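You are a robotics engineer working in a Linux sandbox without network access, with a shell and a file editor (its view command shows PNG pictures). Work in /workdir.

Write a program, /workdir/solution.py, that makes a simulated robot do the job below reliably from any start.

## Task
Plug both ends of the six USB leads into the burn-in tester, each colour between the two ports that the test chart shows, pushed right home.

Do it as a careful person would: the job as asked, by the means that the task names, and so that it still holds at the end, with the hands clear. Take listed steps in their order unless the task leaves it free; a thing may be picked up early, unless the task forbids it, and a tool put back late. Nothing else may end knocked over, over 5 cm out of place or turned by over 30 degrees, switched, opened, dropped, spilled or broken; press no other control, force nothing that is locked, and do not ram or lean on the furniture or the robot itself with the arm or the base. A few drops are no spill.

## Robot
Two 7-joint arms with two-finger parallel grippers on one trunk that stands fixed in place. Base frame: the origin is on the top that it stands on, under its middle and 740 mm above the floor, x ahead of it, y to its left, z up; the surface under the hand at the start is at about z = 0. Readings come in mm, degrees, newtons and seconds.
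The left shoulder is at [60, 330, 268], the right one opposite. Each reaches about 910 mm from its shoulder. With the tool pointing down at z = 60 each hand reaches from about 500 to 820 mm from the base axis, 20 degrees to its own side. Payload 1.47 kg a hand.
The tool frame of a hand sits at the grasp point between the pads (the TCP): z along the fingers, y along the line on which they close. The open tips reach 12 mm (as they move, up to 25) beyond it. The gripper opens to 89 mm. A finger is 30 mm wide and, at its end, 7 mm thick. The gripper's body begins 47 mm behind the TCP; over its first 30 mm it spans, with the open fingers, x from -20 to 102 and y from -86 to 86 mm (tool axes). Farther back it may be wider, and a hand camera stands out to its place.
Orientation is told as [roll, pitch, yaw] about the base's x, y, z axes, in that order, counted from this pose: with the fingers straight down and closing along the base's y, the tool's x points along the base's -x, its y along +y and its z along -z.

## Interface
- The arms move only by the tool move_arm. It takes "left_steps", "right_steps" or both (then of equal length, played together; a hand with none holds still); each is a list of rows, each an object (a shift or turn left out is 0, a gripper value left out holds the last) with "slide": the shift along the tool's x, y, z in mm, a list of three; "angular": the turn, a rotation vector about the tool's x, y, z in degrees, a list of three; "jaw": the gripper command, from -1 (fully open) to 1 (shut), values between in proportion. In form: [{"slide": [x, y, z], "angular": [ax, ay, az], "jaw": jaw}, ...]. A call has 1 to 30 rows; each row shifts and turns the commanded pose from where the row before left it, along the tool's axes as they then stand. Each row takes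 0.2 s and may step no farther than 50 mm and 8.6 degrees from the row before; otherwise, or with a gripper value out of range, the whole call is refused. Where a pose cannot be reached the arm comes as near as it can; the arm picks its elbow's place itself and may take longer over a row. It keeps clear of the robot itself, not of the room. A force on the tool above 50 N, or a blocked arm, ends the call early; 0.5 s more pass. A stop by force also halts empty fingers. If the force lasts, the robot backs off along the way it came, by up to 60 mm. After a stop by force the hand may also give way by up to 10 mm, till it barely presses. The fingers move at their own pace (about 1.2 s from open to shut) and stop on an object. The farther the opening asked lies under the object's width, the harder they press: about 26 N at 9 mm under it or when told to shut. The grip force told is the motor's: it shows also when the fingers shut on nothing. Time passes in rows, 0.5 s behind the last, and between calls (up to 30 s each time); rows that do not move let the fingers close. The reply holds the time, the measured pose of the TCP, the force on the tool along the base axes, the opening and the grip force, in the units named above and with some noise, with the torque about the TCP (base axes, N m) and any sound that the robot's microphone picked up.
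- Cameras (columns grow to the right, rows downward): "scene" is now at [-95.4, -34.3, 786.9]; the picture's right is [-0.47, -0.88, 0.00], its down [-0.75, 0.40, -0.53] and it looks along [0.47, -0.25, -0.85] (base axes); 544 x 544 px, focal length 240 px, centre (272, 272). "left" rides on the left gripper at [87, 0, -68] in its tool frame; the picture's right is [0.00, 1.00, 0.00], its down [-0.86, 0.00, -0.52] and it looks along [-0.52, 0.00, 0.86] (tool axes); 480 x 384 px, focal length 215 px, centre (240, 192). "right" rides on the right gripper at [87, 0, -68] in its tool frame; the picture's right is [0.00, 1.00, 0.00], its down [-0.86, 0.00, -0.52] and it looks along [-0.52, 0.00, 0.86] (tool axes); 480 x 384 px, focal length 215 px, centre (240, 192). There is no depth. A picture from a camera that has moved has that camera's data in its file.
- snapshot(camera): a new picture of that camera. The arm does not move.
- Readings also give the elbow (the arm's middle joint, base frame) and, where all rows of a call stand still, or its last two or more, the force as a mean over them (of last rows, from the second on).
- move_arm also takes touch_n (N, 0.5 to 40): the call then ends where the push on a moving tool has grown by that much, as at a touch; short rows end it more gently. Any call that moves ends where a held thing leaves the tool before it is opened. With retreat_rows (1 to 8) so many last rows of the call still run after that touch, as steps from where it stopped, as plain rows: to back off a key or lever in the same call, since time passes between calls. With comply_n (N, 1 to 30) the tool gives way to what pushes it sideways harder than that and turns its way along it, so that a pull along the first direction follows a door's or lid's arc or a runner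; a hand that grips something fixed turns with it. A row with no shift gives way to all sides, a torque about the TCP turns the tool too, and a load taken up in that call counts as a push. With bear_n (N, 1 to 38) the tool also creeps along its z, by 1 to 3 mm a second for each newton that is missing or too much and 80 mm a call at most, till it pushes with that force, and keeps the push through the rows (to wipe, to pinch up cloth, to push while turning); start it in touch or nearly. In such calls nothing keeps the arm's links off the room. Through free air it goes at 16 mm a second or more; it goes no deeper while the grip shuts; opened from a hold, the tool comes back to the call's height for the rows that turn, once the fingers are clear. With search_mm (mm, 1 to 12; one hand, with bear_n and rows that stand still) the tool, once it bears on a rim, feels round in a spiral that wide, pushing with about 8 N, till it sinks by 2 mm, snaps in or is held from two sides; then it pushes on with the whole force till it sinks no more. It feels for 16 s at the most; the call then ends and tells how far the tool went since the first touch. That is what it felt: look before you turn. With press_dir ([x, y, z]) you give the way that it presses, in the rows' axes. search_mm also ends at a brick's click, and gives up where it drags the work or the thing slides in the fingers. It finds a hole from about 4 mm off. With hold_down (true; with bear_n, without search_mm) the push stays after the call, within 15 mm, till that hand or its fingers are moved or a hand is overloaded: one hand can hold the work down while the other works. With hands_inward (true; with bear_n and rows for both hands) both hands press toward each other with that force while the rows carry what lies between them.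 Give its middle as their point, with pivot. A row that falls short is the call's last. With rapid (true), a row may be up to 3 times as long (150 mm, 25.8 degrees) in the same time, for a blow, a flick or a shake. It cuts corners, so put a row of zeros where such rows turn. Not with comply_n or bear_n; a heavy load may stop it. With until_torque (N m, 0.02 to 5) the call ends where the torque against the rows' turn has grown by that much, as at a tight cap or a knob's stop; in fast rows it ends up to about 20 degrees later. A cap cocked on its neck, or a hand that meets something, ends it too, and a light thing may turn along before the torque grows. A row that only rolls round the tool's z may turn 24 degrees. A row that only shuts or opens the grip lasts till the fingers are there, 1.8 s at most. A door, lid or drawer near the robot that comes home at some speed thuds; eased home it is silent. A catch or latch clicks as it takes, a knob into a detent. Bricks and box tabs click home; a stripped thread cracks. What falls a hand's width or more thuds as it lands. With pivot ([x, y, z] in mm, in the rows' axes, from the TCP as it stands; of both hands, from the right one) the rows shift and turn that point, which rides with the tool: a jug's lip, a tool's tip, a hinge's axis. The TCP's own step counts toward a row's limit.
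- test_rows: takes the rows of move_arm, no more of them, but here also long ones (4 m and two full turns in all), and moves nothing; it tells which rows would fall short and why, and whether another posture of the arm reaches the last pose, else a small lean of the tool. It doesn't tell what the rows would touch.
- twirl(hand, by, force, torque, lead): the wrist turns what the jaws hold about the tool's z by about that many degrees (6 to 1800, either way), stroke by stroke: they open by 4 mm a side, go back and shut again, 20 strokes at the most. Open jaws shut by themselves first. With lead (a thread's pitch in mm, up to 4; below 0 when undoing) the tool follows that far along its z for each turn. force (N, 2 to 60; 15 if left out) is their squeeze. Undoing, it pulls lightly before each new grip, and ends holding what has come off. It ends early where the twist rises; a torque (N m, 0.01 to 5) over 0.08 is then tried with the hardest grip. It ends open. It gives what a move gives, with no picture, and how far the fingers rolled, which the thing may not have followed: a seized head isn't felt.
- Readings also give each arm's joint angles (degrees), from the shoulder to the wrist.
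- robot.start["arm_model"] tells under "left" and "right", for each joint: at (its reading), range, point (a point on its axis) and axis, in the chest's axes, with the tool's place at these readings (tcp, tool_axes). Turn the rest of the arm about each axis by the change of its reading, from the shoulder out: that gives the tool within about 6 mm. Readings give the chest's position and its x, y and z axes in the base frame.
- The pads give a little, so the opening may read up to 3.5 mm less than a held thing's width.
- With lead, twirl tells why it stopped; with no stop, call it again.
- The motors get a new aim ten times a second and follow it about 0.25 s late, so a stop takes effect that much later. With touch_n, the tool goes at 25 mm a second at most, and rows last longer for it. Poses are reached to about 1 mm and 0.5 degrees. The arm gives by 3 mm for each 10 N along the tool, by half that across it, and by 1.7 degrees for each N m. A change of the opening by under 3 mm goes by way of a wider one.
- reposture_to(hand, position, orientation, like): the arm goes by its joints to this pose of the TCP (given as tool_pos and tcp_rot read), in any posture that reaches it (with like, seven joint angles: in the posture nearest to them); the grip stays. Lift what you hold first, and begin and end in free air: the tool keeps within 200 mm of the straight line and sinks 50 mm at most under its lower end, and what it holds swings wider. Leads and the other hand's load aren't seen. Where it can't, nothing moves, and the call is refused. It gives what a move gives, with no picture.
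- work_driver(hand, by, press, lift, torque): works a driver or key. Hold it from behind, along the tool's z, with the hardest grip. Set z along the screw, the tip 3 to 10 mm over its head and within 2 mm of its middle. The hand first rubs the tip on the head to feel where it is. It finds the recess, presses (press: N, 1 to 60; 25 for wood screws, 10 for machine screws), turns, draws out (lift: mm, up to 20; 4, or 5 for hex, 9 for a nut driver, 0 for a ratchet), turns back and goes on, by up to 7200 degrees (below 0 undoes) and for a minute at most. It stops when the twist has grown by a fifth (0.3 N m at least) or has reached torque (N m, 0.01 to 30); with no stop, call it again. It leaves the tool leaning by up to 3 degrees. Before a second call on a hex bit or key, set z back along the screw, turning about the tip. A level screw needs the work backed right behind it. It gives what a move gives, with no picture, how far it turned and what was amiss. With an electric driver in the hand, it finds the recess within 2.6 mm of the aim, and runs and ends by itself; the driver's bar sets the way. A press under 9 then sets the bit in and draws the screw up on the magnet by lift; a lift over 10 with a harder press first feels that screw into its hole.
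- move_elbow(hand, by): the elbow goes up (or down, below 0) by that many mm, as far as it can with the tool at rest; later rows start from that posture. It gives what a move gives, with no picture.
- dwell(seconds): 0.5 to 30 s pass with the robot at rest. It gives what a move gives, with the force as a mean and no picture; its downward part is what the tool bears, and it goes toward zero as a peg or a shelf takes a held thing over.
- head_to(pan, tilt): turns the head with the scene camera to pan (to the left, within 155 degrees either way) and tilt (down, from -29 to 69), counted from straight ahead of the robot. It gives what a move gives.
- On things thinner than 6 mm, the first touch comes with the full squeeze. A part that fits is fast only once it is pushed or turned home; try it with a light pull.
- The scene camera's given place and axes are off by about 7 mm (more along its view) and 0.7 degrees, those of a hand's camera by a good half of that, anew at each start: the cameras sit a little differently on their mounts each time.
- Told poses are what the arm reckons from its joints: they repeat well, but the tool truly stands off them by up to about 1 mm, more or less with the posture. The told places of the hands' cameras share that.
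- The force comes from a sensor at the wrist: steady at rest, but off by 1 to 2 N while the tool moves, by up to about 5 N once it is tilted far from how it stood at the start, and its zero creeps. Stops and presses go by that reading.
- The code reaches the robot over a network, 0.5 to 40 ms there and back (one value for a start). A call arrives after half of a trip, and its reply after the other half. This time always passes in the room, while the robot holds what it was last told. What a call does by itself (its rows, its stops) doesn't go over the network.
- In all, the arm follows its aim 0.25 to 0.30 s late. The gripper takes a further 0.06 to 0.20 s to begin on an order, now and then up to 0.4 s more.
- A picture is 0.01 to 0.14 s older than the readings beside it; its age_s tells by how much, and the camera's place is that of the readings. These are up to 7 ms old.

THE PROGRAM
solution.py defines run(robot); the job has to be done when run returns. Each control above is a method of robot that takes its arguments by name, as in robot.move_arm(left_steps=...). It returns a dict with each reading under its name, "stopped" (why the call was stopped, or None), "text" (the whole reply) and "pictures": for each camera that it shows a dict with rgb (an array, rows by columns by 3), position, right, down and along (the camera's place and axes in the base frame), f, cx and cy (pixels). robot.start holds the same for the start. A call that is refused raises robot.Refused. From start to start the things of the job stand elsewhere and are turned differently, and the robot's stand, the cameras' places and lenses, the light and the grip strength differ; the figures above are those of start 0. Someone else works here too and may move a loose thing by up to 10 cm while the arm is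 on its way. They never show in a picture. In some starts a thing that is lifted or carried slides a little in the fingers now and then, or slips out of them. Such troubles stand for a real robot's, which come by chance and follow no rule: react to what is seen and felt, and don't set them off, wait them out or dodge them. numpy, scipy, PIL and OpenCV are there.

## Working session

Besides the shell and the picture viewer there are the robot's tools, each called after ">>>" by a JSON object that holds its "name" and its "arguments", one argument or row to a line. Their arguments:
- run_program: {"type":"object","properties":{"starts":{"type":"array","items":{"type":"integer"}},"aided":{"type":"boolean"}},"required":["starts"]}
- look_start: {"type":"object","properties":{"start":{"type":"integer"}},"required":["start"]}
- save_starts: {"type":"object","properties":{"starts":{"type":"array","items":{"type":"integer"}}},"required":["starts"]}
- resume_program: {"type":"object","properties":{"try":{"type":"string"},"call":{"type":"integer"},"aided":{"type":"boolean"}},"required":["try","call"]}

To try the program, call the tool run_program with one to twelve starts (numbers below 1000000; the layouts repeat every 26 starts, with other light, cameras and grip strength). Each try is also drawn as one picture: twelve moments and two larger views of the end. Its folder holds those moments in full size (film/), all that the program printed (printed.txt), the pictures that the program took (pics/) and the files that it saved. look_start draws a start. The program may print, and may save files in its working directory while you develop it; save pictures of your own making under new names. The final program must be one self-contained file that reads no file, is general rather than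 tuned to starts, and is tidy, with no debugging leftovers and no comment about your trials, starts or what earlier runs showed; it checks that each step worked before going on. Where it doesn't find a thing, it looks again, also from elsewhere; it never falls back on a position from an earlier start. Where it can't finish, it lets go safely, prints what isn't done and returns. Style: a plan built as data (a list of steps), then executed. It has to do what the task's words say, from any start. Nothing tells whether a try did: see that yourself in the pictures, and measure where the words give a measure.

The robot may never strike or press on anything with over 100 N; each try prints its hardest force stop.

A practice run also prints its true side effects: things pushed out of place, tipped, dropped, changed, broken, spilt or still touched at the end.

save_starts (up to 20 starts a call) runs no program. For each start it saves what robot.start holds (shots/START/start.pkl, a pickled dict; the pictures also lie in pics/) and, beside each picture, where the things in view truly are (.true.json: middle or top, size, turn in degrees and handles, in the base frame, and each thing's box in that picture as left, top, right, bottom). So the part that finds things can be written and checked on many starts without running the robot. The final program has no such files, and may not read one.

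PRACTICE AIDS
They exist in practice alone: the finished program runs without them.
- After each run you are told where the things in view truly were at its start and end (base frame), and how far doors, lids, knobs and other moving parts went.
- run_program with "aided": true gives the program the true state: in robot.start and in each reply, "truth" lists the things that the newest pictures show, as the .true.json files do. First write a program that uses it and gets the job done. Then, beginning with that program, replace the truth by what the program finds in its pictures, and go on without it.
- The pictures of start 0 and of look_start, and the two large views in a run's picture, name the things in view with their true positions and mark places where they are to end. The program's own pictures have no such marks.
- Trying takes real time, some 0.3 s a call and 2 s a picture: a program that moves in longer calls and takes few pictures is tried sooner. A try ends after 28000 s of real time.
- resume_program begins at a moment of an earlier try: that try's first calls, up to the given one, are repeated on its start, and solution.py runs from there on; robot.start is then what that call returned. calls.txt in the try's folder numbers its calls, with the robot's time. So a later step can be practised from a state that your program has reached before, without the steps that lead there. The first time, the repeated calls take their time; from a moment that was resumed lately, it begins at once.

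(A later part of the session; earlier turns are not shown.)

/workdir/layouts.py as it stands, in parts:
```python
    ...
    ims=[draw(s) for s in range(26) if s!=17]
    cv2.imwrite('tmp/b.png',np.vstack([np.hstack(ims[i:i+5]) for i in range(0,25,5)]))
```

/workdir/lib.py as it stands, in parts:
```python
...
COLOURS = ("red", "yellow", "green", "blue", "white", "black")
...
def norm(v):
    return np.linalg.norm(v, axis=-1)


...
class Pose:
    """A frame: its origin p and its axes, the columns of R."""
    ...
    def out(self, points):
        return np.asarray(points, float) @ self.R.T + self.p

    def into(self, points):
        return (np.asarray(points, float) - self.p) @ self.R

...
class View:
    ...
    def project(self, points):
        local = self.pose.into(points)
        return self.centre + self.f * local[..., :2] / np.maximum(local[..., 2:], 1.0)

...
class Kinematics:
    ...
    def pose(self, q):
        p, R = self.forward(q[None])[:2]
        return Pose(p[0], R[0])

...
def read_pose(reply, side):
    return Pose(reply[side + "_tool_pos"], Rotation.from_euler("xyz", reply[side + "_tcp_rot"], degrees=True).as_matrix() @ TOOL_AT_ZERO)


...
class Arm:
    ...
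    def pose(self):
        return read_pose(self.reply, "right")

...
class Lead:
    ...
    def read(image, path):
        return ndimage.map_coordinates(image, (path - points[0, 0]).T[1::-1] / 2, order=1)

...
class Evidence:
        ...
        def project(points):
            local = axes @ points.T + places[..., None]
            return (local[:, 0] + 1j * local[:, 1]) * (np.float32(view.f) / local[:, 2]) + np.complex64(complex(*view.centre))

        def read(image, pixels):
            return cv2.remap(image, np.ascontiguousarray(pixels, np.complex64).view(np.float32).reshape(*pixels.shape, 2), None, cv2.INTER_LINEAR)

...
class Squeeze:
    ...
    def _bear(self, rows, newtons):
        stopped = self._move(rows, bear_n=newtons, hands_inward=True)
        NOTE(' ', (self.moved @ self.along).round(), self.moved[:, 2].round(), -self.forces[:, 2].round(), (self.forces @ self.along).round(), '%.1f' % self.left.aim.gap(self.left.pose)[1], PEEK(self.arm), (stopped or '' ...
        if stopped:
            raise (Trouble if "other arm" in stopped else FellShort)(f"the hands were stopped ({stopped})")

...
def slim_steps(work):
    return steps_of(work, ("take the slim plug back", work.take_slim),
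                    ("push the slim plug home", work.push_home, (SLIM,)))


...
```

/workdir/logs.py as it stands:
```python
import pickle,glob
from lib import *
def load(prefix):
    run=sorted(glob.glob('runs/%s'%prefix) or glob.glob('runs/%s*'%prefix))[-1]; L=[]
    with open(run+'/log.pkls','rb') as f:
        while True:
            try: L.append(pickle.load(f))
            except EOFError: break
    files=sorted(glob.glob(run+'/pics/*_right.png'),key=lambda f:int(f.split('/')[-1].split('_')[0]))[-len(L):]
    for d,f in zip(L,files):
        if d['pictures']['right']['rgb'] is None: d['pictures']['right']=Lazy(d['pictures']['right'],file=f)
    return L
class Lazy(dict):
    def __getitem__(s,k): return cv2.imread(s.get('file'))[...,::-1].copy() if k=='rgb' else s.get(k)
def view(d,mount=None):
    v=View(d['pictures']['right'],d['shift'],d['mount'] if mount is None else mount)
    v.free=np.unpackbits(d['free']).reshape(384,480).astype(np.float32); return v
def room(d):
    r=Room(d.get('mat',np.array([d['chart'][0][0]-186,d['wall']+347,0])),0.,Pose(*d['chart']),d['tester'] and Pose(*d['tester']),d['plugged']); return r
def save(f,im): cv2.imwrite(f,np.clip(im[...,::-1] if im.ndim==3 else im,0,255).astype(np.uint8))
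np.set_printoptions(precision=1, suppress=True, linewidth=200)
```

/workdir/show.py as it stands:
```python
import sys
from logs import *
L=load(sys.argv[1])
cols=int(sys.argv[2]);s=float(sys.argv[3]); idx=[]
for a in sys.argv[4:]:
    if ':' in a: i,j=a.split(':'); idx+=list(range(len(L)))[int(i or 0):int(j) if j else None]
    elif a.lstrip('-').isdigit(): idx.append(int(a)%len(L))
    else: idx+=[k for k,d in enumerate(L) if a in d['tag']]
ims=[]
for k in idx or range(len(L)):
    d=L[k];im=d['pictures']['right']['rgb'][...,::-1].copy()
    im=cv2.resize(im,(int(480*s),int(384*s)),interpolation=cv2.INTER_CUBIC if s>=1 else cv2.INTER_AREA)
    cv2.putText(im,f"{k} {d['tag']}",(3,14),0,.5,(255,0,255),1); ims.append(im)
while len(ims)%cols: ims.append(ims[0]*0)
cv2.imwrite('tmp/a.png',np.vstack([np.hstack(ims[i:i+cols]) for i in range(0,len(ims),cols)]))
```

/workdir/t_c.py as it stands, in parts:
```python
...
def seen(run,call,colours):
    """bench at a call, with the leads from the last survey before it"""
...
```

```bash
cd /workdir && for r in 042_start160 045_start212 046_start238 047_start264; do echo $r; grep -h "black" runs/$r/printed.txt | head -3 | cut -c1-100; grep -n "^slide" runs/$r/notes.txt | cut -c1-100; done; grep -h "caught" runs/04[1-8]*/printed.txt | sort | cut -c1-60 | sed 's/ [0-9]*$//' | uniq -c; python show.py 048_start316 3 1.3 1 2 7 'black lead: pick'
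```

```text
042_start160
1:slide [59. 60.  0.] [False  True] (20, 20, -15)
55:slide [  47. -150.   -1.] [ True False] (27, 4, -15)
78:slide [-99.  83.   2.] [False False] (27, 4, -15)
045_start212
3:slide [59. 60.  0.] [False  True] (20, 20, -15)
57:slide [  40. -150.    0.] [ True False] (27, 4, -15)
046_start238
2:slide [60. 60.  0.] [False  True] (20, 20, -15)
48:slide [   3. -180.    0.] [ True False] (42, 4, -15)
68:slide [-52. 122.   1.] [False False] (27, 4, -15)
047_start264
black lead: pick it up: the lead is caught 90
50:slide [59. 60.  0.] [False  True] (20, 20, -15)
67:slide [   3. -165.    0.] [ True False] (27, 4, -15)
      6 black lead: pick it up: the lead is caught
      1 red lead: pick it up: the lead is caughtTraceback (most recent call last):
  File "/workdir/show.py", line 6, in <module>
    if ':' in a: i,j=a.split(':'); idx+=list(range(len(L)))[int(i or 0):int(j) if j else None]
                                                            ~~~^^^^^^^^
ValueError: invalid literal for int() with base 10: 'black lead'
```

View /workdir/tmp/a.png

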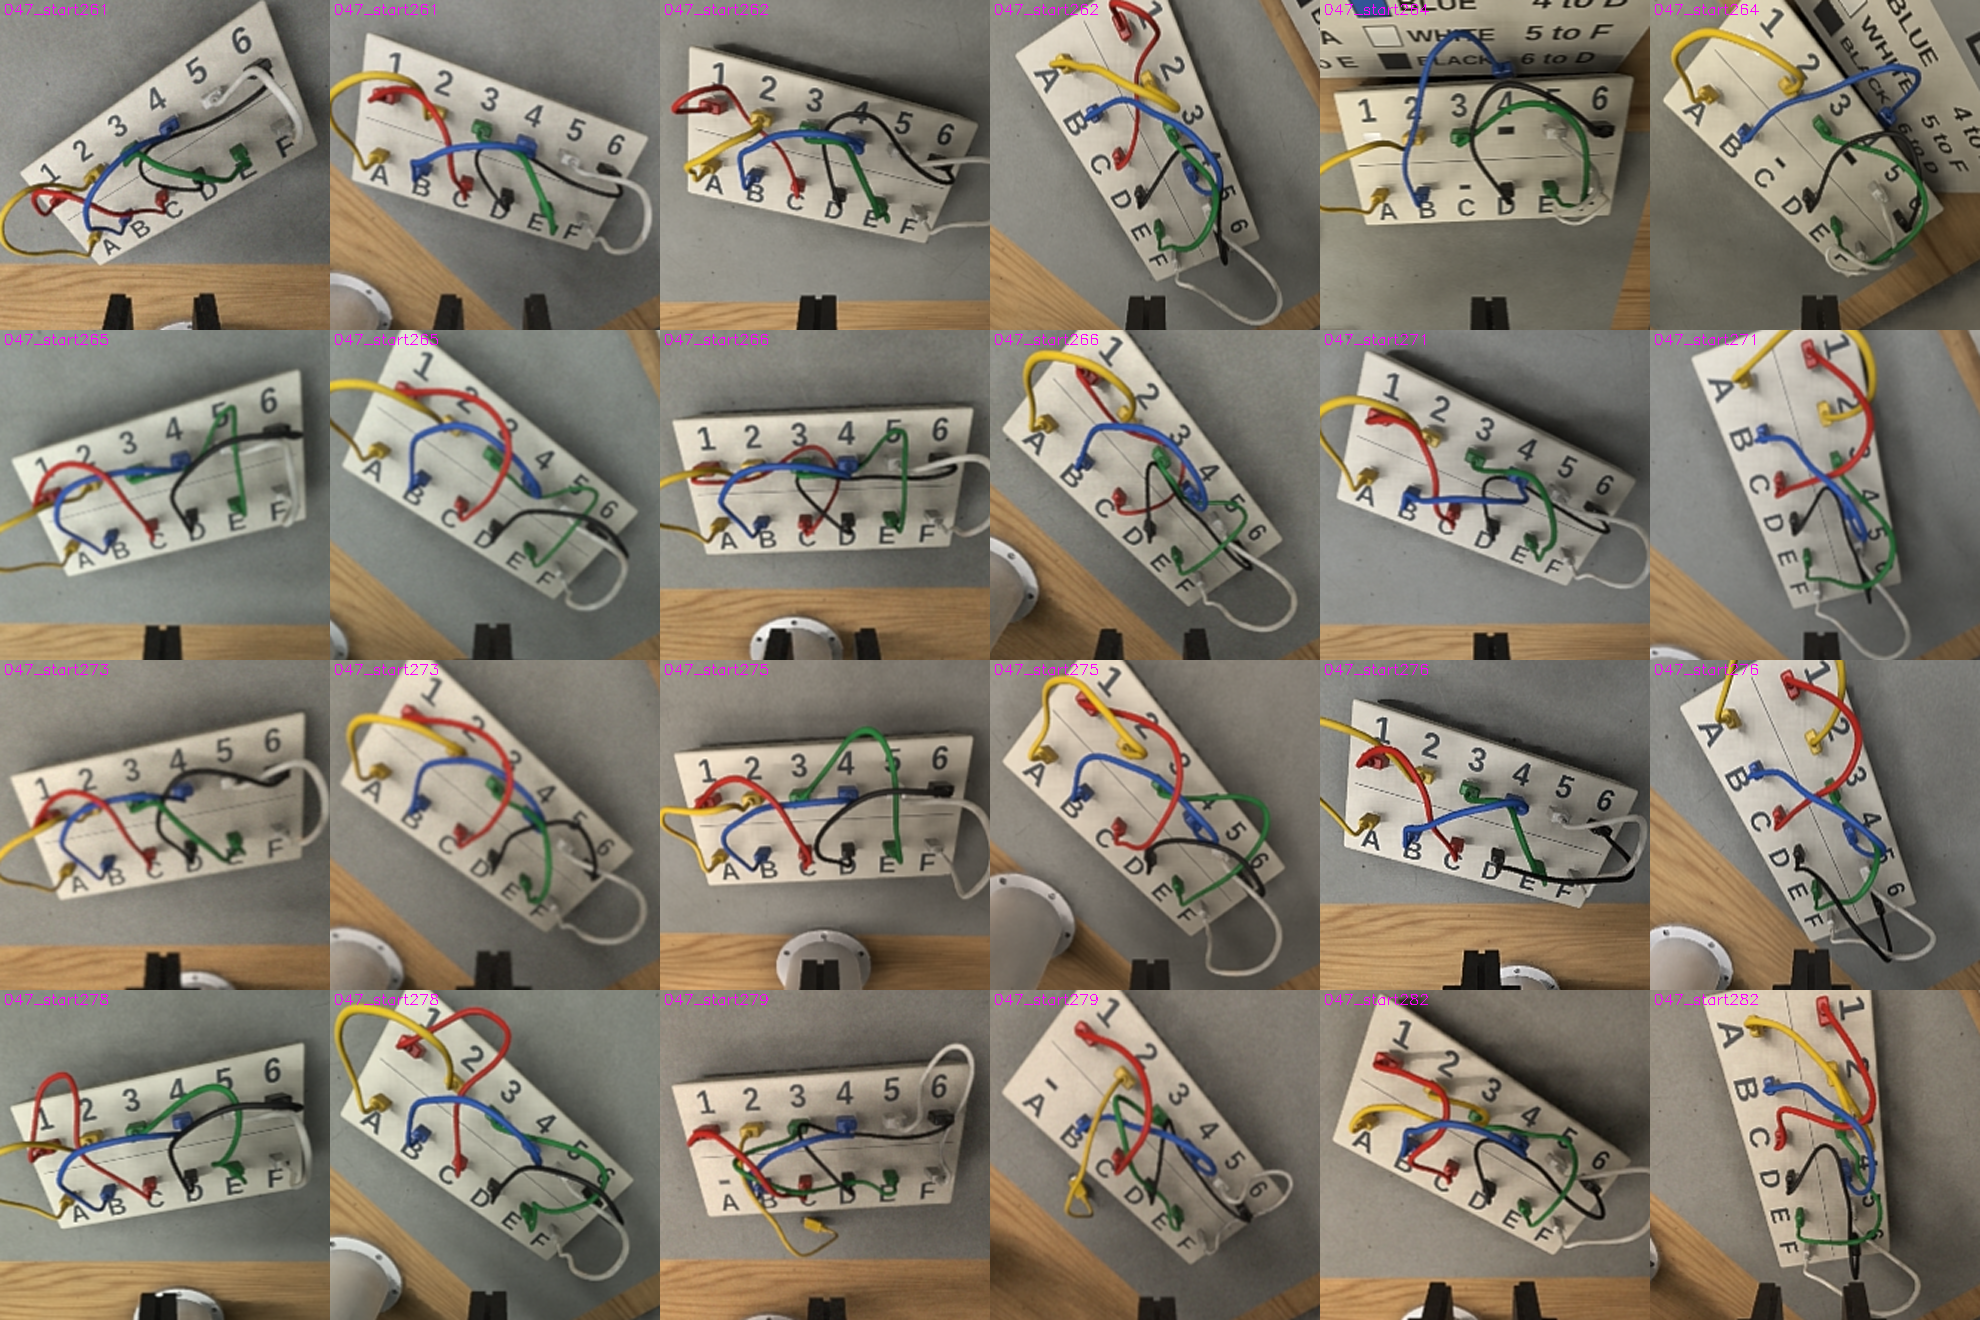

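```bash
cd /workdir && cat > t_sl.py <<'E'
import glob,re,sys
# slim/wide first tries, split by whether the tester still stands on two cables
for kind in('slim','wide'):
  for two in (1,0):
    ok=[];bad=[]
    for r in sorted(x for a in sys.argv[1:] for x in glob.glob('runs/%s*'%a)):
        n=int(r.split('start')[1])%26; on=n in(0,4,14,19); fresh={'slim':0,'wide':0}
        for l in open(r+'/notes.txt'):
            w=l.split()
            if w[0]=='slide': on=False
            if len(w)>1 and w[1]=='hang': fresh={'slim':1,'wide':1}
            if len(w)>1 and w[1]==kind and fresh[kind]:
                fresh[kind]=0
                if on==two: (ok if 'snap' in l else bad).append((r[-3:],w[0][:3],float(w[2]),float(w[3])))
    import numpy as np
    print(kind,'two' if two else 'other',len(ok),'first',np.histogram([x[2] for x in ok],range(-6,8))[0],'bad',bad)
E
python t_sl.py 041 042 046 047 048; grep "push the slim" runs/048_start300/trace.txt | head -9 | sed -E -e "s/^([0-9]+) ([0-9.]+) .* (move_arm|reposture_to|dwell) /\1 \2 /; s/ q \[[^]]*\]//; s/'//g" | cut -c1-330;  grep "white lead: push the slim" runs/048_start305/trace.txt | head -7 | sed -E -e "s/^([0-9]+) ([0-9.]+) .* (move_arm|reposture_to|dwell) /\1 \2 /; s/ q \[[^]]*\]//; s/'//g" | cut -c1-330
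```

```text
slim two 43 first [ 0  0  0  3  7 14 13  3  1  2  0  0  0] bad [('170', 'gre', 2.2, 2.4), ('279', 'gre', -2.0, 15.7), ('279', 'yel', -2.2, 16.5), ('290', 'yel', -0.7, 14.5), ('290', 'gre', 1.1, 6.7), ('300', 'whi', -4.5, 6.5), ('300', 'yel', -4.2, -0.8), ('305', 'whi', -2.1, 14.9)]
slim other 229 first [ 0  1  7 32 62 70 43 11  1  0  2  0  0] bad [('253', 'whi', 5.4, 10.1), ('327', 'yel', -0.3, 0.9)]
wide two 50 first [ 0  0  0  0  1  3 10  9  3 18  6  0  0] bad [('156', 'whi', -0.0, -155.1), ('175', 'yel', 1.0, 2.7), ('264', 'whi', 2.6, 4.1), ('279', 'whi', 3.3, 4.5), ('286', 'yel', -0.7, 0.1), ('290', 'yel', -2.1, 7.8), ('305', 'whi', -0.7, -0.3)]
wide other 227 first [ 0  0  0  0  0 12 43 36 13 90 33  0  0] bad [('161', 'whi', 0.5, 1.9), ('171', 'yel', 1.0, 10.7), ('171', 'yel', 0.9, 10.9), ('171', 'yel', 0.6, 9.7), ('171', 'gre', 0.2, 9.5), ('175', 'red', 0.7, 7.9), ('175', 'gre', -1.8, 1.8), ('242', 'bla', -2.9, 0.8), ('246', 'bla', 0.9, 1.4), ('249', 'red', 3.7, -0.1), ('295', 'yel', 0.4, 0.3), ('295', 'yel', -0.9, 8.4), ('327', 'bla', 4.2, 3.3)]
134 228.6 {right_steps: 6} -> [303.1, -419.9, 97.1] [0.4, 3.8, 170.3] F [-0.16, -0.17, 0.07] w 12.3   
136 229.9 {right_steps: 6, touch_n: 4.0} -> [303.8, -419.9, 95.6] [0.4, 3.8, 170.3] F [-0.5, -0.1, 0.8] w 12.3  stopped in row 3 (right hand): the force on the tool changed by as much as was asked; the commanded pose now lies on the rows line, as far along as the tool got 
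137 245.5 {right_steps: 3, bear_n: 12.0, search_mm: 5.0} -> [309.5, -424.3, 86.2] [-0.3, 4.4, 170.1] F [0.24, 1.03, 7.75] w 12.9  stopped in row 3 (right hand): it sank and bears again, or is held from two sides; the commanded pose is now the measured one {the right tool went since the first touch: [5.0, -4.2, -9.2]}
138 247.3 {right_steps: 6, bear_n: 22.0} -> [312.0, -425.8, 84.4] [-0.6, 5.1, 170.1] F [-5.79, 2.18, 18.59] w 12.9   
139 248.2 {right_steps: 2} -> [309.3, -424.5, 80.3] [-0.2, 4.6, 170.0] F [-0.3, -2.8, 0.4] w 12.9   
140 249.4 {right_steps: 3} -> [309.3, -423.9, 95.2] [-0.4, 4.5, 170.1] F [-0.4, 0.1, 0.0] w 12.3   
141 250.8 {right_steps: 4} -> [304.1, -418.4, 96.2] [0.1, 4.3, 170.2] F [-0.42, 0.02, -0.01] w 12.3   
143 252.2 {right_steps: 6, touch_n: 4.0} -> [304.3, -418.3, 92.4] [0.1, 4.3, 170.2] F [-0.5, -0.1, 0.1] w 12.3  stopped in row 4 (right hand): the force on the tool changed by as much as was asked; the commanded pose now lies on the rows line, as far along as the tool got 
144 258.1 {right_steps: 3, bear_n: 12.0, search_mm: 5.0} -> [306.0, -422.4, 85.2] [-0.3, 4.7, 170.1] F [-1.77, -0.03, 7.77] w 12.9  stopped in row 3 (right hand): it sank and bears again, or is held from two sides; the commanded pose is now the measured one {the right tool went since the first touch: [1.2, -3.9, -6.8]}
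421 703.7 {right_steps: 6} -> [295.1, -498.4, 97.1] [-0.1, 15.0, 179.2] F [0.22, -0.27, 0.04] w 12.4   
423 705.2 {right_steps: 5, touch_n: 4.0} -> [295.8, -498.1, 94.8] [-0.2, 15.0, 179.2] F [0.4, 0.2, 1.4] w 12.4  stopped in row 4 (right hand): the force on the tool changed by as much as was asked; the commanded pose now lies on the rows line, as far along as the tool got 
424 720.5 {right_steps: 3, bear_n: 12.0, search_mm: 5.0} -> [301.0, -499.3, 79.2] [-0.4, 14.0, 179.2] F [0.5, 1.05, 7.76] w 12.4  stopped in row 3 (right hand): it sank and bears again, or is held from two sides; the commanded pose is now the measured one {the right tool went since the first touch: [5.1, -1.2, -15.0]}
425 722.2 {right_steps: 6, bear_n: 22.0} -> [300.6, -499.7, 78.1] [-0.7, 14.0, 179.1] F [-3.47, 1.31, 18.94] w 12.4   
426 723.2 {right_steps: 2} -> [300.2, -500.0, 78.6] [-0.6, 14.1, 179.1] F [-2.1, -0.1, 11.3] w 12.4   
427 724.1 {right_steps: 2} -> [300.2, -499.9, 78.9] [-0.6, 14.2, 179.1] F [-0.1, 0.1, 5.1] w 12.4   
428 725.0 {right_steps: 2} -> [300.1, -499.8, 79.0] [-0.5, 14.2, 179.1] F [0.4, -0.4, 1.4] w 12.4   
```

```bash
cd /workdir && cat > t_sr.py <<'E'
import re,sys
from logs import *
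rows=[]
for run in sorted(r for a in sys.argv[1:] for r in glob.glob('runs/%s*'%a)):
    L=[d for d in load(run[5:]) if d['tester']]; T=np.array([int(d['tag'].split()[-1]) for d in L]); on=int(run[-3:])%26 in(0,4,14,19); ls=open(run+'/trace.txt').read().splitlines(); fresh=0
    def P(l):
        m=re.search(r'-> (\[.*?\]) (\[.*?\])',l); return read_pose({'r_tool_pos':eval(m.group(1)),'r_tcp_rot':eval(m.group(2))},'r')
    for i,l in enumerate(ls):
        if 'hands_inward' in l: on=False
        if 'slim plug back' in l: fresh=1
        if 'slim plug home' in l and 'search_mm' in l and fresh:
            fresh=0; t0,t1=float(ls[i-1].split()[1]),float(l.split()[1]); d=L[max(0,np.searchsorted(T,t0)-1)]; te=Pose(*d['tester'])
            j=next(k for k in range(i,i+9) if 'bear_n' not in ls[k+1]); ok=any('snap' in x for x in ls[i:j+1])
            k=j
            while "'right_steps': 2}" in ls[k+1]: k+=1
            a,b,c=P(ls[i-2]),P(ls[i-1]),P(ls[k])
            rows.append((int(run[-3:]),on,ok,'snap' in l,t1-t0,*((c.p-a.p)@te.R),*((b.p-a.p)@te.R),np.degrees(np.arcsin(a.R[:,2]@te.R[:,1])),a.R[:,0]@te.R[:,1]>0,COLOURS.index(l.split()[2]),int(l.split()[0])))
R=np.array(rows,float); np.save('tmp/sr.npy',R)
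for on in (0,1):
    r=R[(R[:,1]==on)&(R[:,2]==1)]; print('two' if on else 'other',len(r),'snap in search',r[:,3].sum(),'dur',np.histogram(r[:,4],[0,1.5,2,2.5,3,4,5,6,8,10,14,30])[0])
    print('  end uvz',r[:,5:8].mean(0),r[:,5:8].std(0),'touch',r[:,8:11].mean(0),r[:,8:11].std(0))
g=R[(R[:,2]==1)&(R[:,1]==0)]
for key in sorted({(round(x[11]/10+.5)*10-5,x[12]) for x in g}):
    r=g[(np.abs(g[:,11]-key[0])<5)&(g[:,12]==key[1])]; print(key,len(r),r[:,5:8].mean(0),r[:,5:8].std(0),'dur',np.median(r[:,4]).round(1))
print(R[R[:,2]==0])
E
python t_sr.py 041 042 046 047 048
```

```text
other 226 snap in search 224.0 dur [ 0  0  0 13 65 55 42 38 12  0  1]
  end uvz [  0.2   1.1 -10.7] [1.  1.3 1.2] touch [-0.   0.3 -4.2] [0.4 0.4 1.3]
two 41 snap in search 41.0 dur [ 0  0  0  5 24  5  4  3  0  0  0]
  end uvz [  0.8   3.8 -11. ] [3.  1.7 1.2] touch [ 0.2  0.3 -4.7] [0.4 0.4 1.2]
(-15, np.float64(0.0)) 1 [-0.8  0.9 -8.3] [0. 0. 0.] dur 3.6
(-15, np.float64(1.0)) 20 [  0.    1.8 -10.7] [0.7 1.  1.1] dur 5.0
(-5, np.float64(1.0)) 53 [  0.3   1.5 -10.7] [0.9 1.2 1.1] dur 4.4
(5, np.float64(1.0)) 70 [  0.1   0.7 -10.7] [1.  1.1 1.2] dur 4.2
(15, np.float64(1.0)) 82 [  0.2   1.1 -10.8] [1.1 1.4 1.1] dur 4.8
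[[170.    1.    0.    0.   17.1  -5.5  -1.5  -1.9   0.4   0.9  -6.8   5.    1.    2.  267. ]
 [279.    1.    0.    0.   14.8  -2.2   4.5 -22.2   0.1   0.3  -2.7  15.    1.    2.  278. ]
 [279.    1.    0.    0.   19.3  12.2   7.8 -21.8   0.3   0.9  -2.2  15.1   1.    1.  545. ]
 [290.    1.    0.    0.   14.5  -3.2   0.8 -18.6   0.5  -0.8  -4.   -4.9   1.    1.  388. ]
 [290.    1.    0.    0.   15.3  -6.   10.2 -12.    0.9   0.3  -6.5  14.2   1.    2.  717. ]
 [300.    1.    0.    0.   15.6   3.4   7.  -16.8  -0.1   0.7  -1.5   4.    1.    4.  137. ]
 [300.    1.    0.    0.   17.1  -2.1   5.1  -4.1  -0.    0.5  -0.8  14.9   1.    1.  289. ]
 [305.    1.    0.    0.   15.3   1.4   5.  -18.1  -0.3   0.7  -2.3  14.9   1.    4.  424. ]
 [327.    0.    0.    0.   17.1   0.3  -4.7  -5.7  -0.1  -0.2  -4.5 -15.1   1.    1.  343. ]]
```

```bash
cd /workdir && python - <<'E'
import numpy as np
np.set_printoptions(precision=1,suppress=True,linewidth=200)
R=np.load('tmp/sr.npy'); g=R[(R[:,2]==1)&(R[:,1]==0)]
for a,b in ((0,3),(3,3.5),(3.5,4),(4,5),(5,6),(6,8),(8,20)):
    r=g[(g[:,4]>a)&(g[:,4]<=b)]; print(a,b,len(r),r[:,5:8].mean(0),r[:,5:8].std(0),'sank',(r[:,7]-r[:,10]).mean().round(1),'rad',np.linalg.norm(r[:,5:7]-r[:,8:10],axis=1).mean().round(1))
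# per-start consistency
w=[r[:,5:7]-r[:,5:7].mean(0) for s in set(g[:,0]) for r in [g[g[:,0]==s]] if len(r)>3]; print('within start std',np.concatenate(w).std(0)*1.1)
for c in range(6): r=g[g[:,13]==c]; print(c,len(r),r[:,5:7].mean(0))
t=R[(R[:,2]==1)&(R[:,1]==1)]; print(t[np.argsort(t[:,4])][:,[0,4,5,6,11,13]][::2].T)
E
grep -h "slim plug home.*search_mm" runs/045*/trace.txt | sed -E "s/.*'bear_n': ([0-9.]+).* w [0-9.]+ +(snap)?.*first touch': (\[.*\]).*/\1\2\3/" | cut -c1-30 | tr -d ' ' | head -70 | tr '\n' ' '
```

```text
0 3 14 [  0.5   1.2 -10.4] [0.5 0.8 1.5] sank -6.1 rad 1.2
3 3.5 42 [  0.1   1.2 -10.7] [1.  1.4 1.1] sank -6.4 rad 1.3
3.5 4 27 [  0.2   1.2 -10.3] [0.9 1.  1.1] sank -6.6 rad 1.4
4 5 54 [  0.1   1.2 -10.9] [0.9 1.  1. ] sank -6.5 rad 1.3
5 6 42 [  0.    0.7 -10.7] [0.9 1.3 1.1] sank -6.8 rad 1.3
6 8 35 [  0.2   1.3 -10.9] [1.  1.5 1.1] sank -6.4 rad 1.5
8 20 12 [  0.4   1.4 -11.3] [1.8 1.8 1.5] sank -7.7 rad 2.5
within start std [0.9 1.2]
0 44 [0.1 0.7]
1 33 [0.4 1.6]
2 36 [0.3 1.1]
3 35 [0.1 1.6]
4 35 [0.2 0.9]
5 43 [-0.   1.2]
[[253.  316.  286.  170.  316.  290.  305.  264.  331.  253.  248.  248.  305.  331.  234.  175.  286.  248.  279.  286.  264. ]
 [  2.5   2.5   2.9   3.1   3.1   3.3   3.3   3.4   3.5   3.6   3.6   3.7   3.7   3.8   3.9   4.1   4.7   5.2   5.6   6.9   7.8]
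 [  2.1   4.2   0.    0.1   3.    5.8  -0.6   3.9  -3.2   5.9   1.6  -0.1   5.2  -1.3  -4.8   5.1  -3.7  -3.9  -1.7   1.5  -0.1]
 [  3.8   3.2   5.4   1.9   4.4   3.9   3.9   3.6   3.1   3.7   2.4   4.7   4.    4.    3.3   4.6   2.1   5.4   4.6   3.9  -1.9]
 [ 15.   -5.    4.7   5.1  -5.6  -4.7  15.2  -4.6  15.   15.1  15.3  14.8   4.9  15.1  14.9   5.   15.    4.9  14.8   5.4  15.1]
 [  3.    1.    2.    4.    3.    1.    2.    1.    4.    1.    1.    3.    1.    2.    4.    1.    4.    4.    2.    1.    4. ]]
3.5[-0.3,-0.7,-0.5] 3.8[2.1,1.7,-4.4] 3.5[-1.6,-5.2,0.0] 3.5[-0.4,1.8,0.2] 3.5[-6.1,-8.8,0.1] 3.8[1.6,2.6,-2.4] 3.5[-0.2,-3.4,-0.9] 3.6[-1.0,0.5,-2.2] 3.5[-2.4,-0.3,-2.1] 3.5[0.7,2.8,-0.1] 3.5[-2.1,0.5,-1.5] 3.5[-2.2,1.5,-2.2] 3.5[-3.8,0.1,-1.7] 3.5[0.1,-0.7,-1.8] 3.5[1.0,2.2,-3.2] 3.7[0.6,-0.4,-1.0] 3.8[0.3,1.0,-1.0] 3.8[-1.1,0.8,0.6] 3.5[3.1,0.6,-2.1] 3.6[0.1,2.7,-1.1] 3.8[1.9,2.8,-0.7] 3.8[-1.6,-0.3,-1.3] 3.7[1.0,-6.9,-1.7] 3.8[-1.9,-2.0,-2.0] 3.8[3.3,4.4,0.1] 3.5[-0.9,5.4,0.1] 3.5[-4.0,0.6,-2.3] 3.7[0.7,-1.0,-2.7] 4.1[0.4,-2.1,-2.7] 4.1[0.2,1.0,-1.6] 4.1[0.9,-2.3,-2.2] 4.2[-0.8,-0.9,-0.5] 4.2[-5.5,0.7,-3.0] 4.1[-0.5,-1.4,-0.5] 4.0[0.0,-1.2,-1.7] 4.2[-0.9,0.4,-1.2] 3.9[1.3,-1.8,-1.4] 3.8[1.2,-0.9,-2.1] 3.7[-0.4,0.7,-1.2] 3.5[-1.9,0.3,-0.7] 3.7[-0.7,0.1,-0.5] 3.8[-0.7,1.2,-1.4] 3.8[-4.8,4.0,0.3] 3.6[0.0,0.3,-0.5] 3.8[3.0,1.1,-2.3] 3.9[-0.9,3.2,-3.2] 3.7[3.8,-0.3,-1.8] 3.6[3.2,0.8,-2.1] 3.7[-0.2,-0.2,-1.5] 3.6[0.6,1.9,-1.9] 3.6[2.2,0.3,-2.3] 3.5[-0.7,-1.3,-2.2] 3.5[-1.3,2.0,-1.5] 3.5[1.2,-0.3,-2.5] 3.5[-0.4,-1.7,-2.4] 3.5[3.8,0.7,-2.3] 3.5[-0.2,-0.8,-0.9] 3.5[-1.0,-1.5,-0.1] 3.6[-1.7,1.6,-0.6] 4.1[-2.3,2.3,-3.2] 3.8[8.6,4.9,-2.0] 3.8[6.9,3.8,-1.8] 4.0[3.2,4.5,0.1] 3.8[-4.6,4.6,-2.3] 3.8[-2.5,6.2,0.3] 3.6[-8.1,-8.2,-3.2] 3.5[-0.6,1.2,-1.2] 3.5[3.0,-4.6,-2.1] 3.5[-3.2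,-2.4,-2.6] 3.7[-0.1,0.2,-2.1] 
```

```bash
cd /workdir && cat src/p6a_leads.py
```

```text
# ---------------------------------------------------------------- seeing the leads

def ramp(x, low, high):
    return np.clip((x - low) / (high - low), 0, 1)


def camera_tint(views, mat):
    """The colour cast of a camera, from the grey mat."""
    points = mat + grid(np.arange(-160, 161, 8.0), np.arange(-270, 271, 8.0))
    rgb = np.concatenate([view.sample(points)[view.shows(points)] for view in views]) + 1
    return np.median(rgb / rgb[:, 1:2], axis=0).astype(np.float32)


def bench_pixels(view, room):
    """1 where a picture shows the bench's top, 0 where the hand, the tester, the chart or the wall is before it."""
    rays = view.ray(grid(np.arange(view.rgb.shape[1]), np.arange(view.rgb.shape[0]))[..., :2]).astype(np.float32)
    hidden = (rays[..., 2] > -0.1) | (view.pose.p[1] - rays[..., 1] * view.pose.p[2] / np.minimum(rays[..., 2], -0.1) < room.wall_y + 8)
    for pose, low, high in ((room.tester, (-121.5, -61.5, -50), (121.5, 61.5, 1)), (room.chart, (-213, -4, -3), (213, 310, 1))):
        origin, local = pose.into(view.pose.p), rays @ pose.R + 1e-9
        a, b = (low - origin) / local, (high - origin) / local
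        hidden |= np.maximum(np.minimum(a, b).max(2), 0) < np.maximum(a, b).min(2)
    return view.free * ~hidden


def likeness(view, colour, tint, size):
    """How much each pixel looks like a lead of that colour, 0 to 1; `size` pixels is about a plug's length."""
    rgb = cv2.GaussianBlur(view.rgb, (0, 0), 0.6)
    rgb = rgb / (1 + (tint - 1) * ramp(rgb.min(2, keepdims=True), 250, 215))
    r, g, b = np.moveaxis(rgb / (rgb.max(2, keepdims=True) + 8), -1, 0)
    if colour == "red":
        like = ramp(r - g - 0.7 * np.abs(g - b), 0.14, 0.42)
    elif colour == "yellow":
        like = ramp(np.minimum(g - b - 1.3 * (r - g), 2 * (r - g) + 0.3), 0.04, 0.26) * ramp(r - b, 0.15, 0.35)
    elif colour == "green":
        like = ramp(g - np.maximum(r, b) - 0.4 * np.maximum(b - r, 0), 0.06, 0.24)
    elif colour == "blue":
        like = ramp(b - np.maximum(r, g), 0.03, 0.3)
    else:
        light, square = rgb[..., 1] + 4, np.ones((int(size), int(size)))
        wipe, stricter = (cv2.MORPH_OPEN, np.maximum) if colour == "white" else (cv2.MORPH_CLOSE, np.minimum)
        filled = light[tuple(ndimage.distance_transform_edt(view.bench == 0, None, False, True))]
        usual = cv2.medianBlur(np.minimum(filled, 255).astype(np.uint8), 2 * int(size) + 1) + 0.5
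        ground = np.where(view.bench > 0, stricter(usual, cv2.morphologyEx(filled, wipe, square)), cv2.morphologyEx(light, wipe, square))
        tinted = np.maximum.reduce([r - b, 2 * (b - r), 2 * (g - r), 1.5 * (r - g)])
        like = ramp(tinted, 0.45, 0.22) * ramp(light / ground, *((1.08, 1.4) if colour == "white" else (0.9, 0.62)))
    return (like * view.free).astype(np.float32)


def paleness(view, tint):
    """Where a white thing might be; lit from the side, it is as grey as the wall."""
    rgb = cv2.GaussianBlur(view.rgb, (0, 0), 0.6) / tint + 1
    return np.float32(0.4 * ramp(rgb.min(2) / rgb.max(2), 0.55, 0.7) * ramp(rgb[..., 1] / np.median(rgb[..., 1]), 0.6, 0.85) * view.free)


LEAD_POINTS = 69    # about 4 mm apart
END = {SLIM: 0, WIDE: LEAD_POINTS - 1}


@dataclass
class Lead:
    """A loose lead as it lies."""
    path: np.ndarray     # from the middle of the slim plug's body to that of the wide one's
    shown: np.ndarray    # how well its colour shows along the path

    def plug(self, kind):
        """A plug's rough pose."""
        path = self.path if kind is SLIM else self.path[::-1]
        return Pose(path[0], turn(Z, heading(path[0] - path[6]))) @ Pose(kind.body[0] / 2 * X)

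    def discs(self):
        """Rows of centre and radius of discs that cover it."""
        rows = [np.c_[self.path, np.full(LEAD_POINTS, CABLE_RADIUS)]]
        for kind in (SLIM, WIDE):
            radius = kind.body[1] / 2
            rows += [[np.r_[self.plug(kind).out(x * X), radius]] for x in np.linspace(4 - kind.body[0], kind.shell[0] - 5, 5)]
        return np.concatenate(rows)

    def gap_to(self, tester):
        """How far it stays from the tester's outline; below 0 it lies under it."""
        return box_distance(tester.into(self.path)[:, :2], -TESTER_SIZE[:2] / 2, TESTER_SIZE[:2] / 2).min()

    def lies_under(self, other):
        near = cdist(self.path, other.path) < 5
        return bool(near.any() and self.shown[near.any(1)].min() / np.median(self.shown + 0.05)
                    < other.shown[near.any(0)].min() / np.median(other.shown + 0.05))

    def dragged(self, index, shift):
        """How it comes to lie when one of its points is drawn along: stiff near the fingers, trailing beyond."""
        path, stiff = self.path + shift, 11
        for tail in (np.arange(index - stiff, -1, -1), np.arange(index + stiff, LEAD_POINTS)):
            if len(tail) > 3:
                knee = path[tail[0]]
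                link = path[tail[-1]] - knee
                before = wrap(heading(link) - heading(-shift))
                after = 2 * np.degrees(np.arctan(np.tan(np.radians(before) / 2) * np.exp(-norm(shift) / (norm(link) + 30))))
                path[tail] = knee + (path[tail] - knee) @ turn(Z, np.clip(after - before, -50, 50)).T
        return Lead(path, self.shown)


def plug_pattern(kind, angle, step):
    """Weights that answer to a plug lying flat with that heading, and not to a mere cable or patch."""
    x, y, _ = np.moveaxis(grid(*[np.arange(-36, 36.1, step)] * 2) @ turn(Z, angle), -1, 0)
    length, width, _ = np.array(kind.body) / 2
    body = np.maximum(np.abs(x) - length, np.abs(y) - width)
    tail = np.maximum(np.abs(x + length + 9) - 9, np.abs(y) - 2.5)
    inside = ramp(body, 1, -1) + ramp(tail, 1, -1) * ramp(body, -1, 1)
    around = ramp(np.minimum(body, tail - 1), 1, 3) * ramp(np.minimum(body, tail), 9, 7) * (np.abs(y) > 4)
    return (inside / inside.sum() - around / around.sum()).astype(np.float32)


def grid_graph(cost, step):
    """The graph of hops between the cells of a map of the cost for each mm."""
    index, hops = np.arange(cost.size).reshape(cost.shape)[2:-2, 2:-2].ravel(), []
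    for down, right in ((0, 1), (1, 0), (1, 1), (1, -1), (1, 2), (1, -2), (2, 1), (2, -1)):
        other = index + down * cost.shape[1] + right
        hops.append((np.hypot(down, right) * step * (cost.flat[index] + cost.flat[other]) / 2, index, other))
    weights, first, second = map(np.concatenate, zip(*hops))
    return sparse.csr_matrix((weights, (first, second)), (cost.size, cost.size))


def lead_trails(like, filled, seen, points):
    """Ways from a plug along a cable to a plug in a map of a colour's likeness, with their merits, the best first.

    A way may run on where nothing is seen. `filled` is the map that plugs are looked for in.
    """
    step, (rows, columns) = points[0, 1, 0] - points[0, 0, 0], like.shape
    plug = np.max([cv2.filter2D(filled, -1, plug_pattern(kind, angle, step)) for kind in END for angle in range(0, 360, 15)], 0).ravel()
    cost, flat = np.where(seen, 1.1 - np.minimum(2 * like, 0.8 + 0.2 * like), 0.4), points.reshape(-1, 3)
    graphs = [grid_graph(cost + toll * seen * (like < 0.1), step) for toll in (0, 8)]    # the toll bars short cuts across a curled lead
    peaks = np.flatnonzero((plug == ndimage.maximum_filter(plug.reshape(rows, columns), 15).ravel()) & (plug > 0.25))
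    found = []
    for graph, start in product(graphs, peaks[np.argsort(-plug[peaks])][:6]):
        spent, before = dijkstra(graph, False, start, True, limit=160)
        before = np.where(before < 0, np.arange(like.size), before)
        length, back = norm(flat - flat[before]), before
        for _ in range(9):
            length, back = length + length[back], back[back]
        merit = plug[start] + np.where(seen.ravel(), plug, 0.1) - spent / 130 - np.maximum(np.abs(length - 272) - 12, 0) / 60
        trail = [int(np.argmax(merit))]
        while trail[-1] != start:
            trail.append(before[trail[-1]])
        found.append((merit.max(), flat[trail]))
    return sorted(found, key=lambda pair: -pair[0])


def evened(path):
    """A way of grid points made smooth, with evenly spaced points."""
    path = ndimage.gaussian_filter1d(np.pad(path, ((8, 8), (0, 0)), "reflect", reflect_type="odd"), 2, axis=0)[8:-8]
    along = np.r_[0, np.cumsum(norm(np.diff(path, axis=0)))]
    return np.column_stack([np.interp(np.linspace(0, along[-1], LEAD_POINTS), along, values) for values in path.T])


def fit_ends(evidence, path):
    """Fits the slim plug to a way's start and the wide one to its end. Gives the way between them and their merit."""
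    rough, merits = Lead(evened(path), None), 0.0
    for kind in END:
        start = rough.plug(kind)
        places = start.out(grid(np.arange(-10, 17, 2.0), (-2, 0, 2)).reshape(-1, 3))
        pose, merit = climb(plug_merit(evidence, kind, 0.1), kind, places, np.tile(start.R, (len(places), 1, 1)), ((3, 8, 1.4, 1.7), (2, 8, 0.8, 1.0)))
        middle, rear = pose.out(np.outer((-0.5, -1), kind.body[0] * X)) * (1, 1, 0) + path[0] * Z
        if merit > 0.35:
            path = np.r_[np.linspace(middle, rear, 6), path[np.argmin(norm(path[:30] - rear)) + 2:]]
        path, merits = path[::-1], merits + max(merit, 0.2)
    return evened(path), merits


def find_leads(views, colours, tint, room, before, decoys):
    """The loose leads of some colours, from pictures of the whole bench.

    One seen before is unlikely to have swapped ends. `decoys` holds for each colour some discs that only look like it.
    """
    points = grid(np.arange(-30, room.mat[0] + 340, 2.0), np.arange(room.wall_y, room.mat[1] + 397, 2.0), 4.0)
    weights = [(view.sample(points, view.bench) > 0.99) * (300 / norm(points - view.pose.p)) ** 6 for view in views]
    shaded = box_distance(room.tester.into(points)[..., :2], -TESTER_SIZE[:2] / 2, TESTER_SIZE[:2] / 2) < 18
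    total, furnished, leads = sum(weights), replace(room, tester=None).distance(points) < 5, {}

    def read(image, path):
        return ndimage.map_coordinates(image, (path - points[0, 0]).T[1::-1] / 2, order=1)

    for colour in colours:
        evidence = [Evidence(view, likeness(view, colour, tint, 22)) for view in views]
        like = sum(weight * item.view.sample(points, item.like) for item, weight in zip(evidence, weights)) / (total + 1e-3)
        doubtful = np.any([furnished] + [norm(points - centre) < radius for centre, radius in decoys[colour]], 0)
        like = filled = np.float32(like * (1 - 0.7 * doubtful))
        if colour == "black":    # the glossy top of a black plug looks grey
            filled = np.where(shaded, 0.6 * like, cv2.morphologyEx(like, cv2.MORPH_CLOSE, cv2.getStructuringElement(cv2.MORPH_ELLIPSE, (11, 11))))
        trails, bulk, found = lead_trails(like, filled, total > 0.01, points), cv2.GaussianBlur(filled, (0, 0), 4), []
        for i, (merit, trail) in enumerate(trails):
            if merit > max(0, trails[0][0] - 0.5) and all(cdist(trail[[0, -1]], other[[0, -1]]).min(1).max() > 8 for _, other in trails[:i]):
                for path, fit in (fit_ends(evidence, trail), fit_ends(evidence, trail[::-1])):
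                    swapped = colour in before and norm(path[::-1] - before[colour].path).mean() < min(150, norm(path - before[colour].path).mean())
                    found.append((merit + 2 * fit + read(bulk, path[[0, -1]]) @ (-0.5, 0.5) - swapped, path))
        if found:
            path = max(found, key=lambda pair: pair[0])[1]
            leads[colour] = Lead(path, read(like, path))
    return leads
```

```bash
cd /workdir && export OMP_NUM_THREADS=1 OPENBLAS_NUM_THREADS=1; grep -n "hands_inward" runs/048_start316/trace.txt | cut -d: -f2 | cut -d' ' -f1 | tr '\n' ' '; python - <<'E'
from t_c import *
for c in (66,712,770): seen('048_start316',c,['red','black'])
for c in (60,1090,1160,1230,1290): seen('048_start290',c,['red','black'])
for c in (720,890,925,960): seen('048_start305',c,['white'])
E
grep "white lead: lay it" runs/048_start305/trace.txt | tail -3 | cut -c1-150
```

```text
665 666 667 668 669 670 671 722 723 724 725 726 822 823 824 825 826 827 828 829 830 831 1088 1089 1090 1091 1092 1093 1144 1145 1146 1147 1148 1149 1204 1205 1206 1207 1208 1412 1413 1414 1415 1416 1417 1683 1684 1685 1686 1687 1688 1945 1946 1947 1948 1949 1950 1951 1952 views [8, 9, 10] mat [ 281.4 -446.8    0. ] T [ 246.4 -448.4   50.2] -89.65804607333419
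red [[137.0, -422.0], [204.0, -410.0], [272.0, -408.0], [335.0, -382.0], [401.0, -364.0]] -58
black [[148.0, -556.0], [216.0, -560.0], [284.0, -560.0], [352.0, -564.0], [420.0, -568.0]] -9
views [88, 89, 90, 91, 92, 93] mat [ 281.4 -446.8    0. ] T [ 302.5 -396.1   50.2] -87.6319883841053
red [[140.0, -421.0], [203.0, -396.0], [268.0, -372.0], [336.0, -372.0], [404.0, -364.0]] -58
black [[218.0, -504.0], [273.0, -525.0], [321.0, -563.0], [382.0, -576.0], [443.0, -574.0]] 1
views [97, 98, 99, 100, 101, 102] mat [ 281.4 -446.8    0. ] T [ 297.6 -335.5   49.5] -89.11641042855952
red [[140.0, -421.0], [203.0, -394.0], [269.0, -380.0], [338.0, -380.0], [405.0, -364.0]] -60
black [[218.0, -432.0], [269.0, -462.0], [318.0, -502.0], [370.0, -539.0], [425.0, -571.0]] 0
views [8, 9] mat [ 281.  -446.6    0. ] T [ 246.1 -448.1   50.1] -89.66620264619785
red [[137.0, -422.0], [200.0, -398.0], [268.0, -392.0], [336.0, -383.0], [402.0, -365.0]] -58
black [[147.0, -557.0], [216.0, -560.0], [284.0, -560.0], [352.0, -566.0], [420.0, -569.0]] -9
views [129, 130, 131, 132, 133, 134] mat [ 281.  -446.6    0. ] T [ 257.6 -473.2   50.8] -95.95371302103642
red [[136.0, -423.0], [202.0, -404.0], [270.0, -398.0], [337.0, -389.0], [401.0, -366.0]] -45
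black [[156.0, -563.0], [222.0, -564.0], [287.0, -560.0], [350.0, -548.0], [335.0, -609.0]] -32
views [149, 150, 151, 152, 153, 154] mat [ 281.  -446.6    0. ] T [ 313.8 -512.3   50.2] -71.86976750463603
red [[142.0, -432.0], [200.0, -456.0], [255.0, -439.0], [310.0, -409.0], [346.0, -363.0]] -30
black [[250.0, -597.0], [278.0, -564.0], [278.0, -501.0], [297.0, -441.0], [326.0, -384.0]] -57
views [158, 159, 160, 161, 162, 163] mat [ 281.  -446.6    0. ] T [ 356.4 -555.4   50.6] -72.71828025043958
red [[147.0, -438.0], [208.0, -460.0], [272.0, -464.0], [330.0, -433.0], [348.0, -371.0]] -8
views [167, 168, 169, 170, 171, 172] mat [ 281.  -446.6    0. ] T [ 349.8 -586.7   50.4] -73.68894451397726
red [[155.0, -449.0], [212.0, -480.0], [274.0, -481.0], [333.0, -458.0], [348.0, -395.0]] 1
views [78, 79, 80, 81, 82, 83] mat [ 382.1 -397.7    0. ] T [ 333.3 -288.2   50.7] -90.34029420168382
white [[590.0, -588.0], [525.0, -580.0], [461.0, -565.0], [398.0, -557.0], [338.0, -573.0]] 146
views [104, 105, 106, 107, 108, 109] mat [ 382.1 -397.7    0. ] T [ 323.3 -496.6   49.7] -87.31814193821967
white [[351.0, -640.0], [394.0, -684.0], [456.0, -676.0], [491.0, -621.0], [474.0, -575.0]] 25
views [118, 119, 120, 121, 122, 123] mat [ 382.1 -397.7    0. ] T [ 323.3 -496.6   49.7] -87.31814193821967
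white [[694.0, -627.0], [633.0, -617.0], [571.0, -616.0], [530.0, -569.0], [486.0, -577.0]] 99
views [123, 124, 125, 126, 127, 128] mat [ 382.1 -397.7    0. ] T [ 323.3 -496.6   49.7] -87.31814193821967
white [[508.0, -737.0], [445.0, -735.0], [382.0, -733.0], [359.0, -675.0], [320.0, -690.0]] 43
450 776.8 white lead: lay it down move_arm {'right_steps': 5, 'touch_n': 4.0} -> [482.0, -567.2, 51.7] [0.2, 0.0, -179.9] q [-27, 18, -3, 125, 1, 36, 
451 777.7 white lead: lay it down move_arm {'right_steps': 1} -> [482.0, -567.2, 51.7] [0.2, 0.0, -179.9] q [-27, 18, -3, 125, 1, 36, -30] F [0.16, -0
452 779.2 white lead: lay it down move_arm {'right_steps': 5} -> [482.1, -566.7, 142.5] [0.2, 0.1, -179.9] q [-26, 8, -3, 122, 0, 50, -30] F [0.4, -0.
```

```bash
cd /workdir && python - <<'E'
from logs import *
ims=[]
for run,ii,c in (('048_start316',(11,92,93,101),None),('048_start290',(133,153),None),('048_start305',(82,108,127),(450,-620,0))):
    L=load(run)
    for i in ii:
        d=L[i]; v=view(d); p=Pose(*d['tester']).out((90,0,-40)) if c is None else np.array(c,float); r=int(210*v.f/v.pose.into(p)[2])
        im=cv2.resize(cv2.getRectSubPix(v.rgb,(2*r,2*r),tuple(v.project(p))),(400,400),interpolation=cv2.INTER_CUBIC).clip(0,255).astype(np.uint8); cv2.putText(im,'%s %d'%(run[-3:],i),(3,14),0,.5,(255,0,255),1); ims.append(im)
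save('tmp/b.png',np.vstack([np.hstack(ims[i:i+3]) for i in (0,3,6)]))
E
```

```text
(no output)
```

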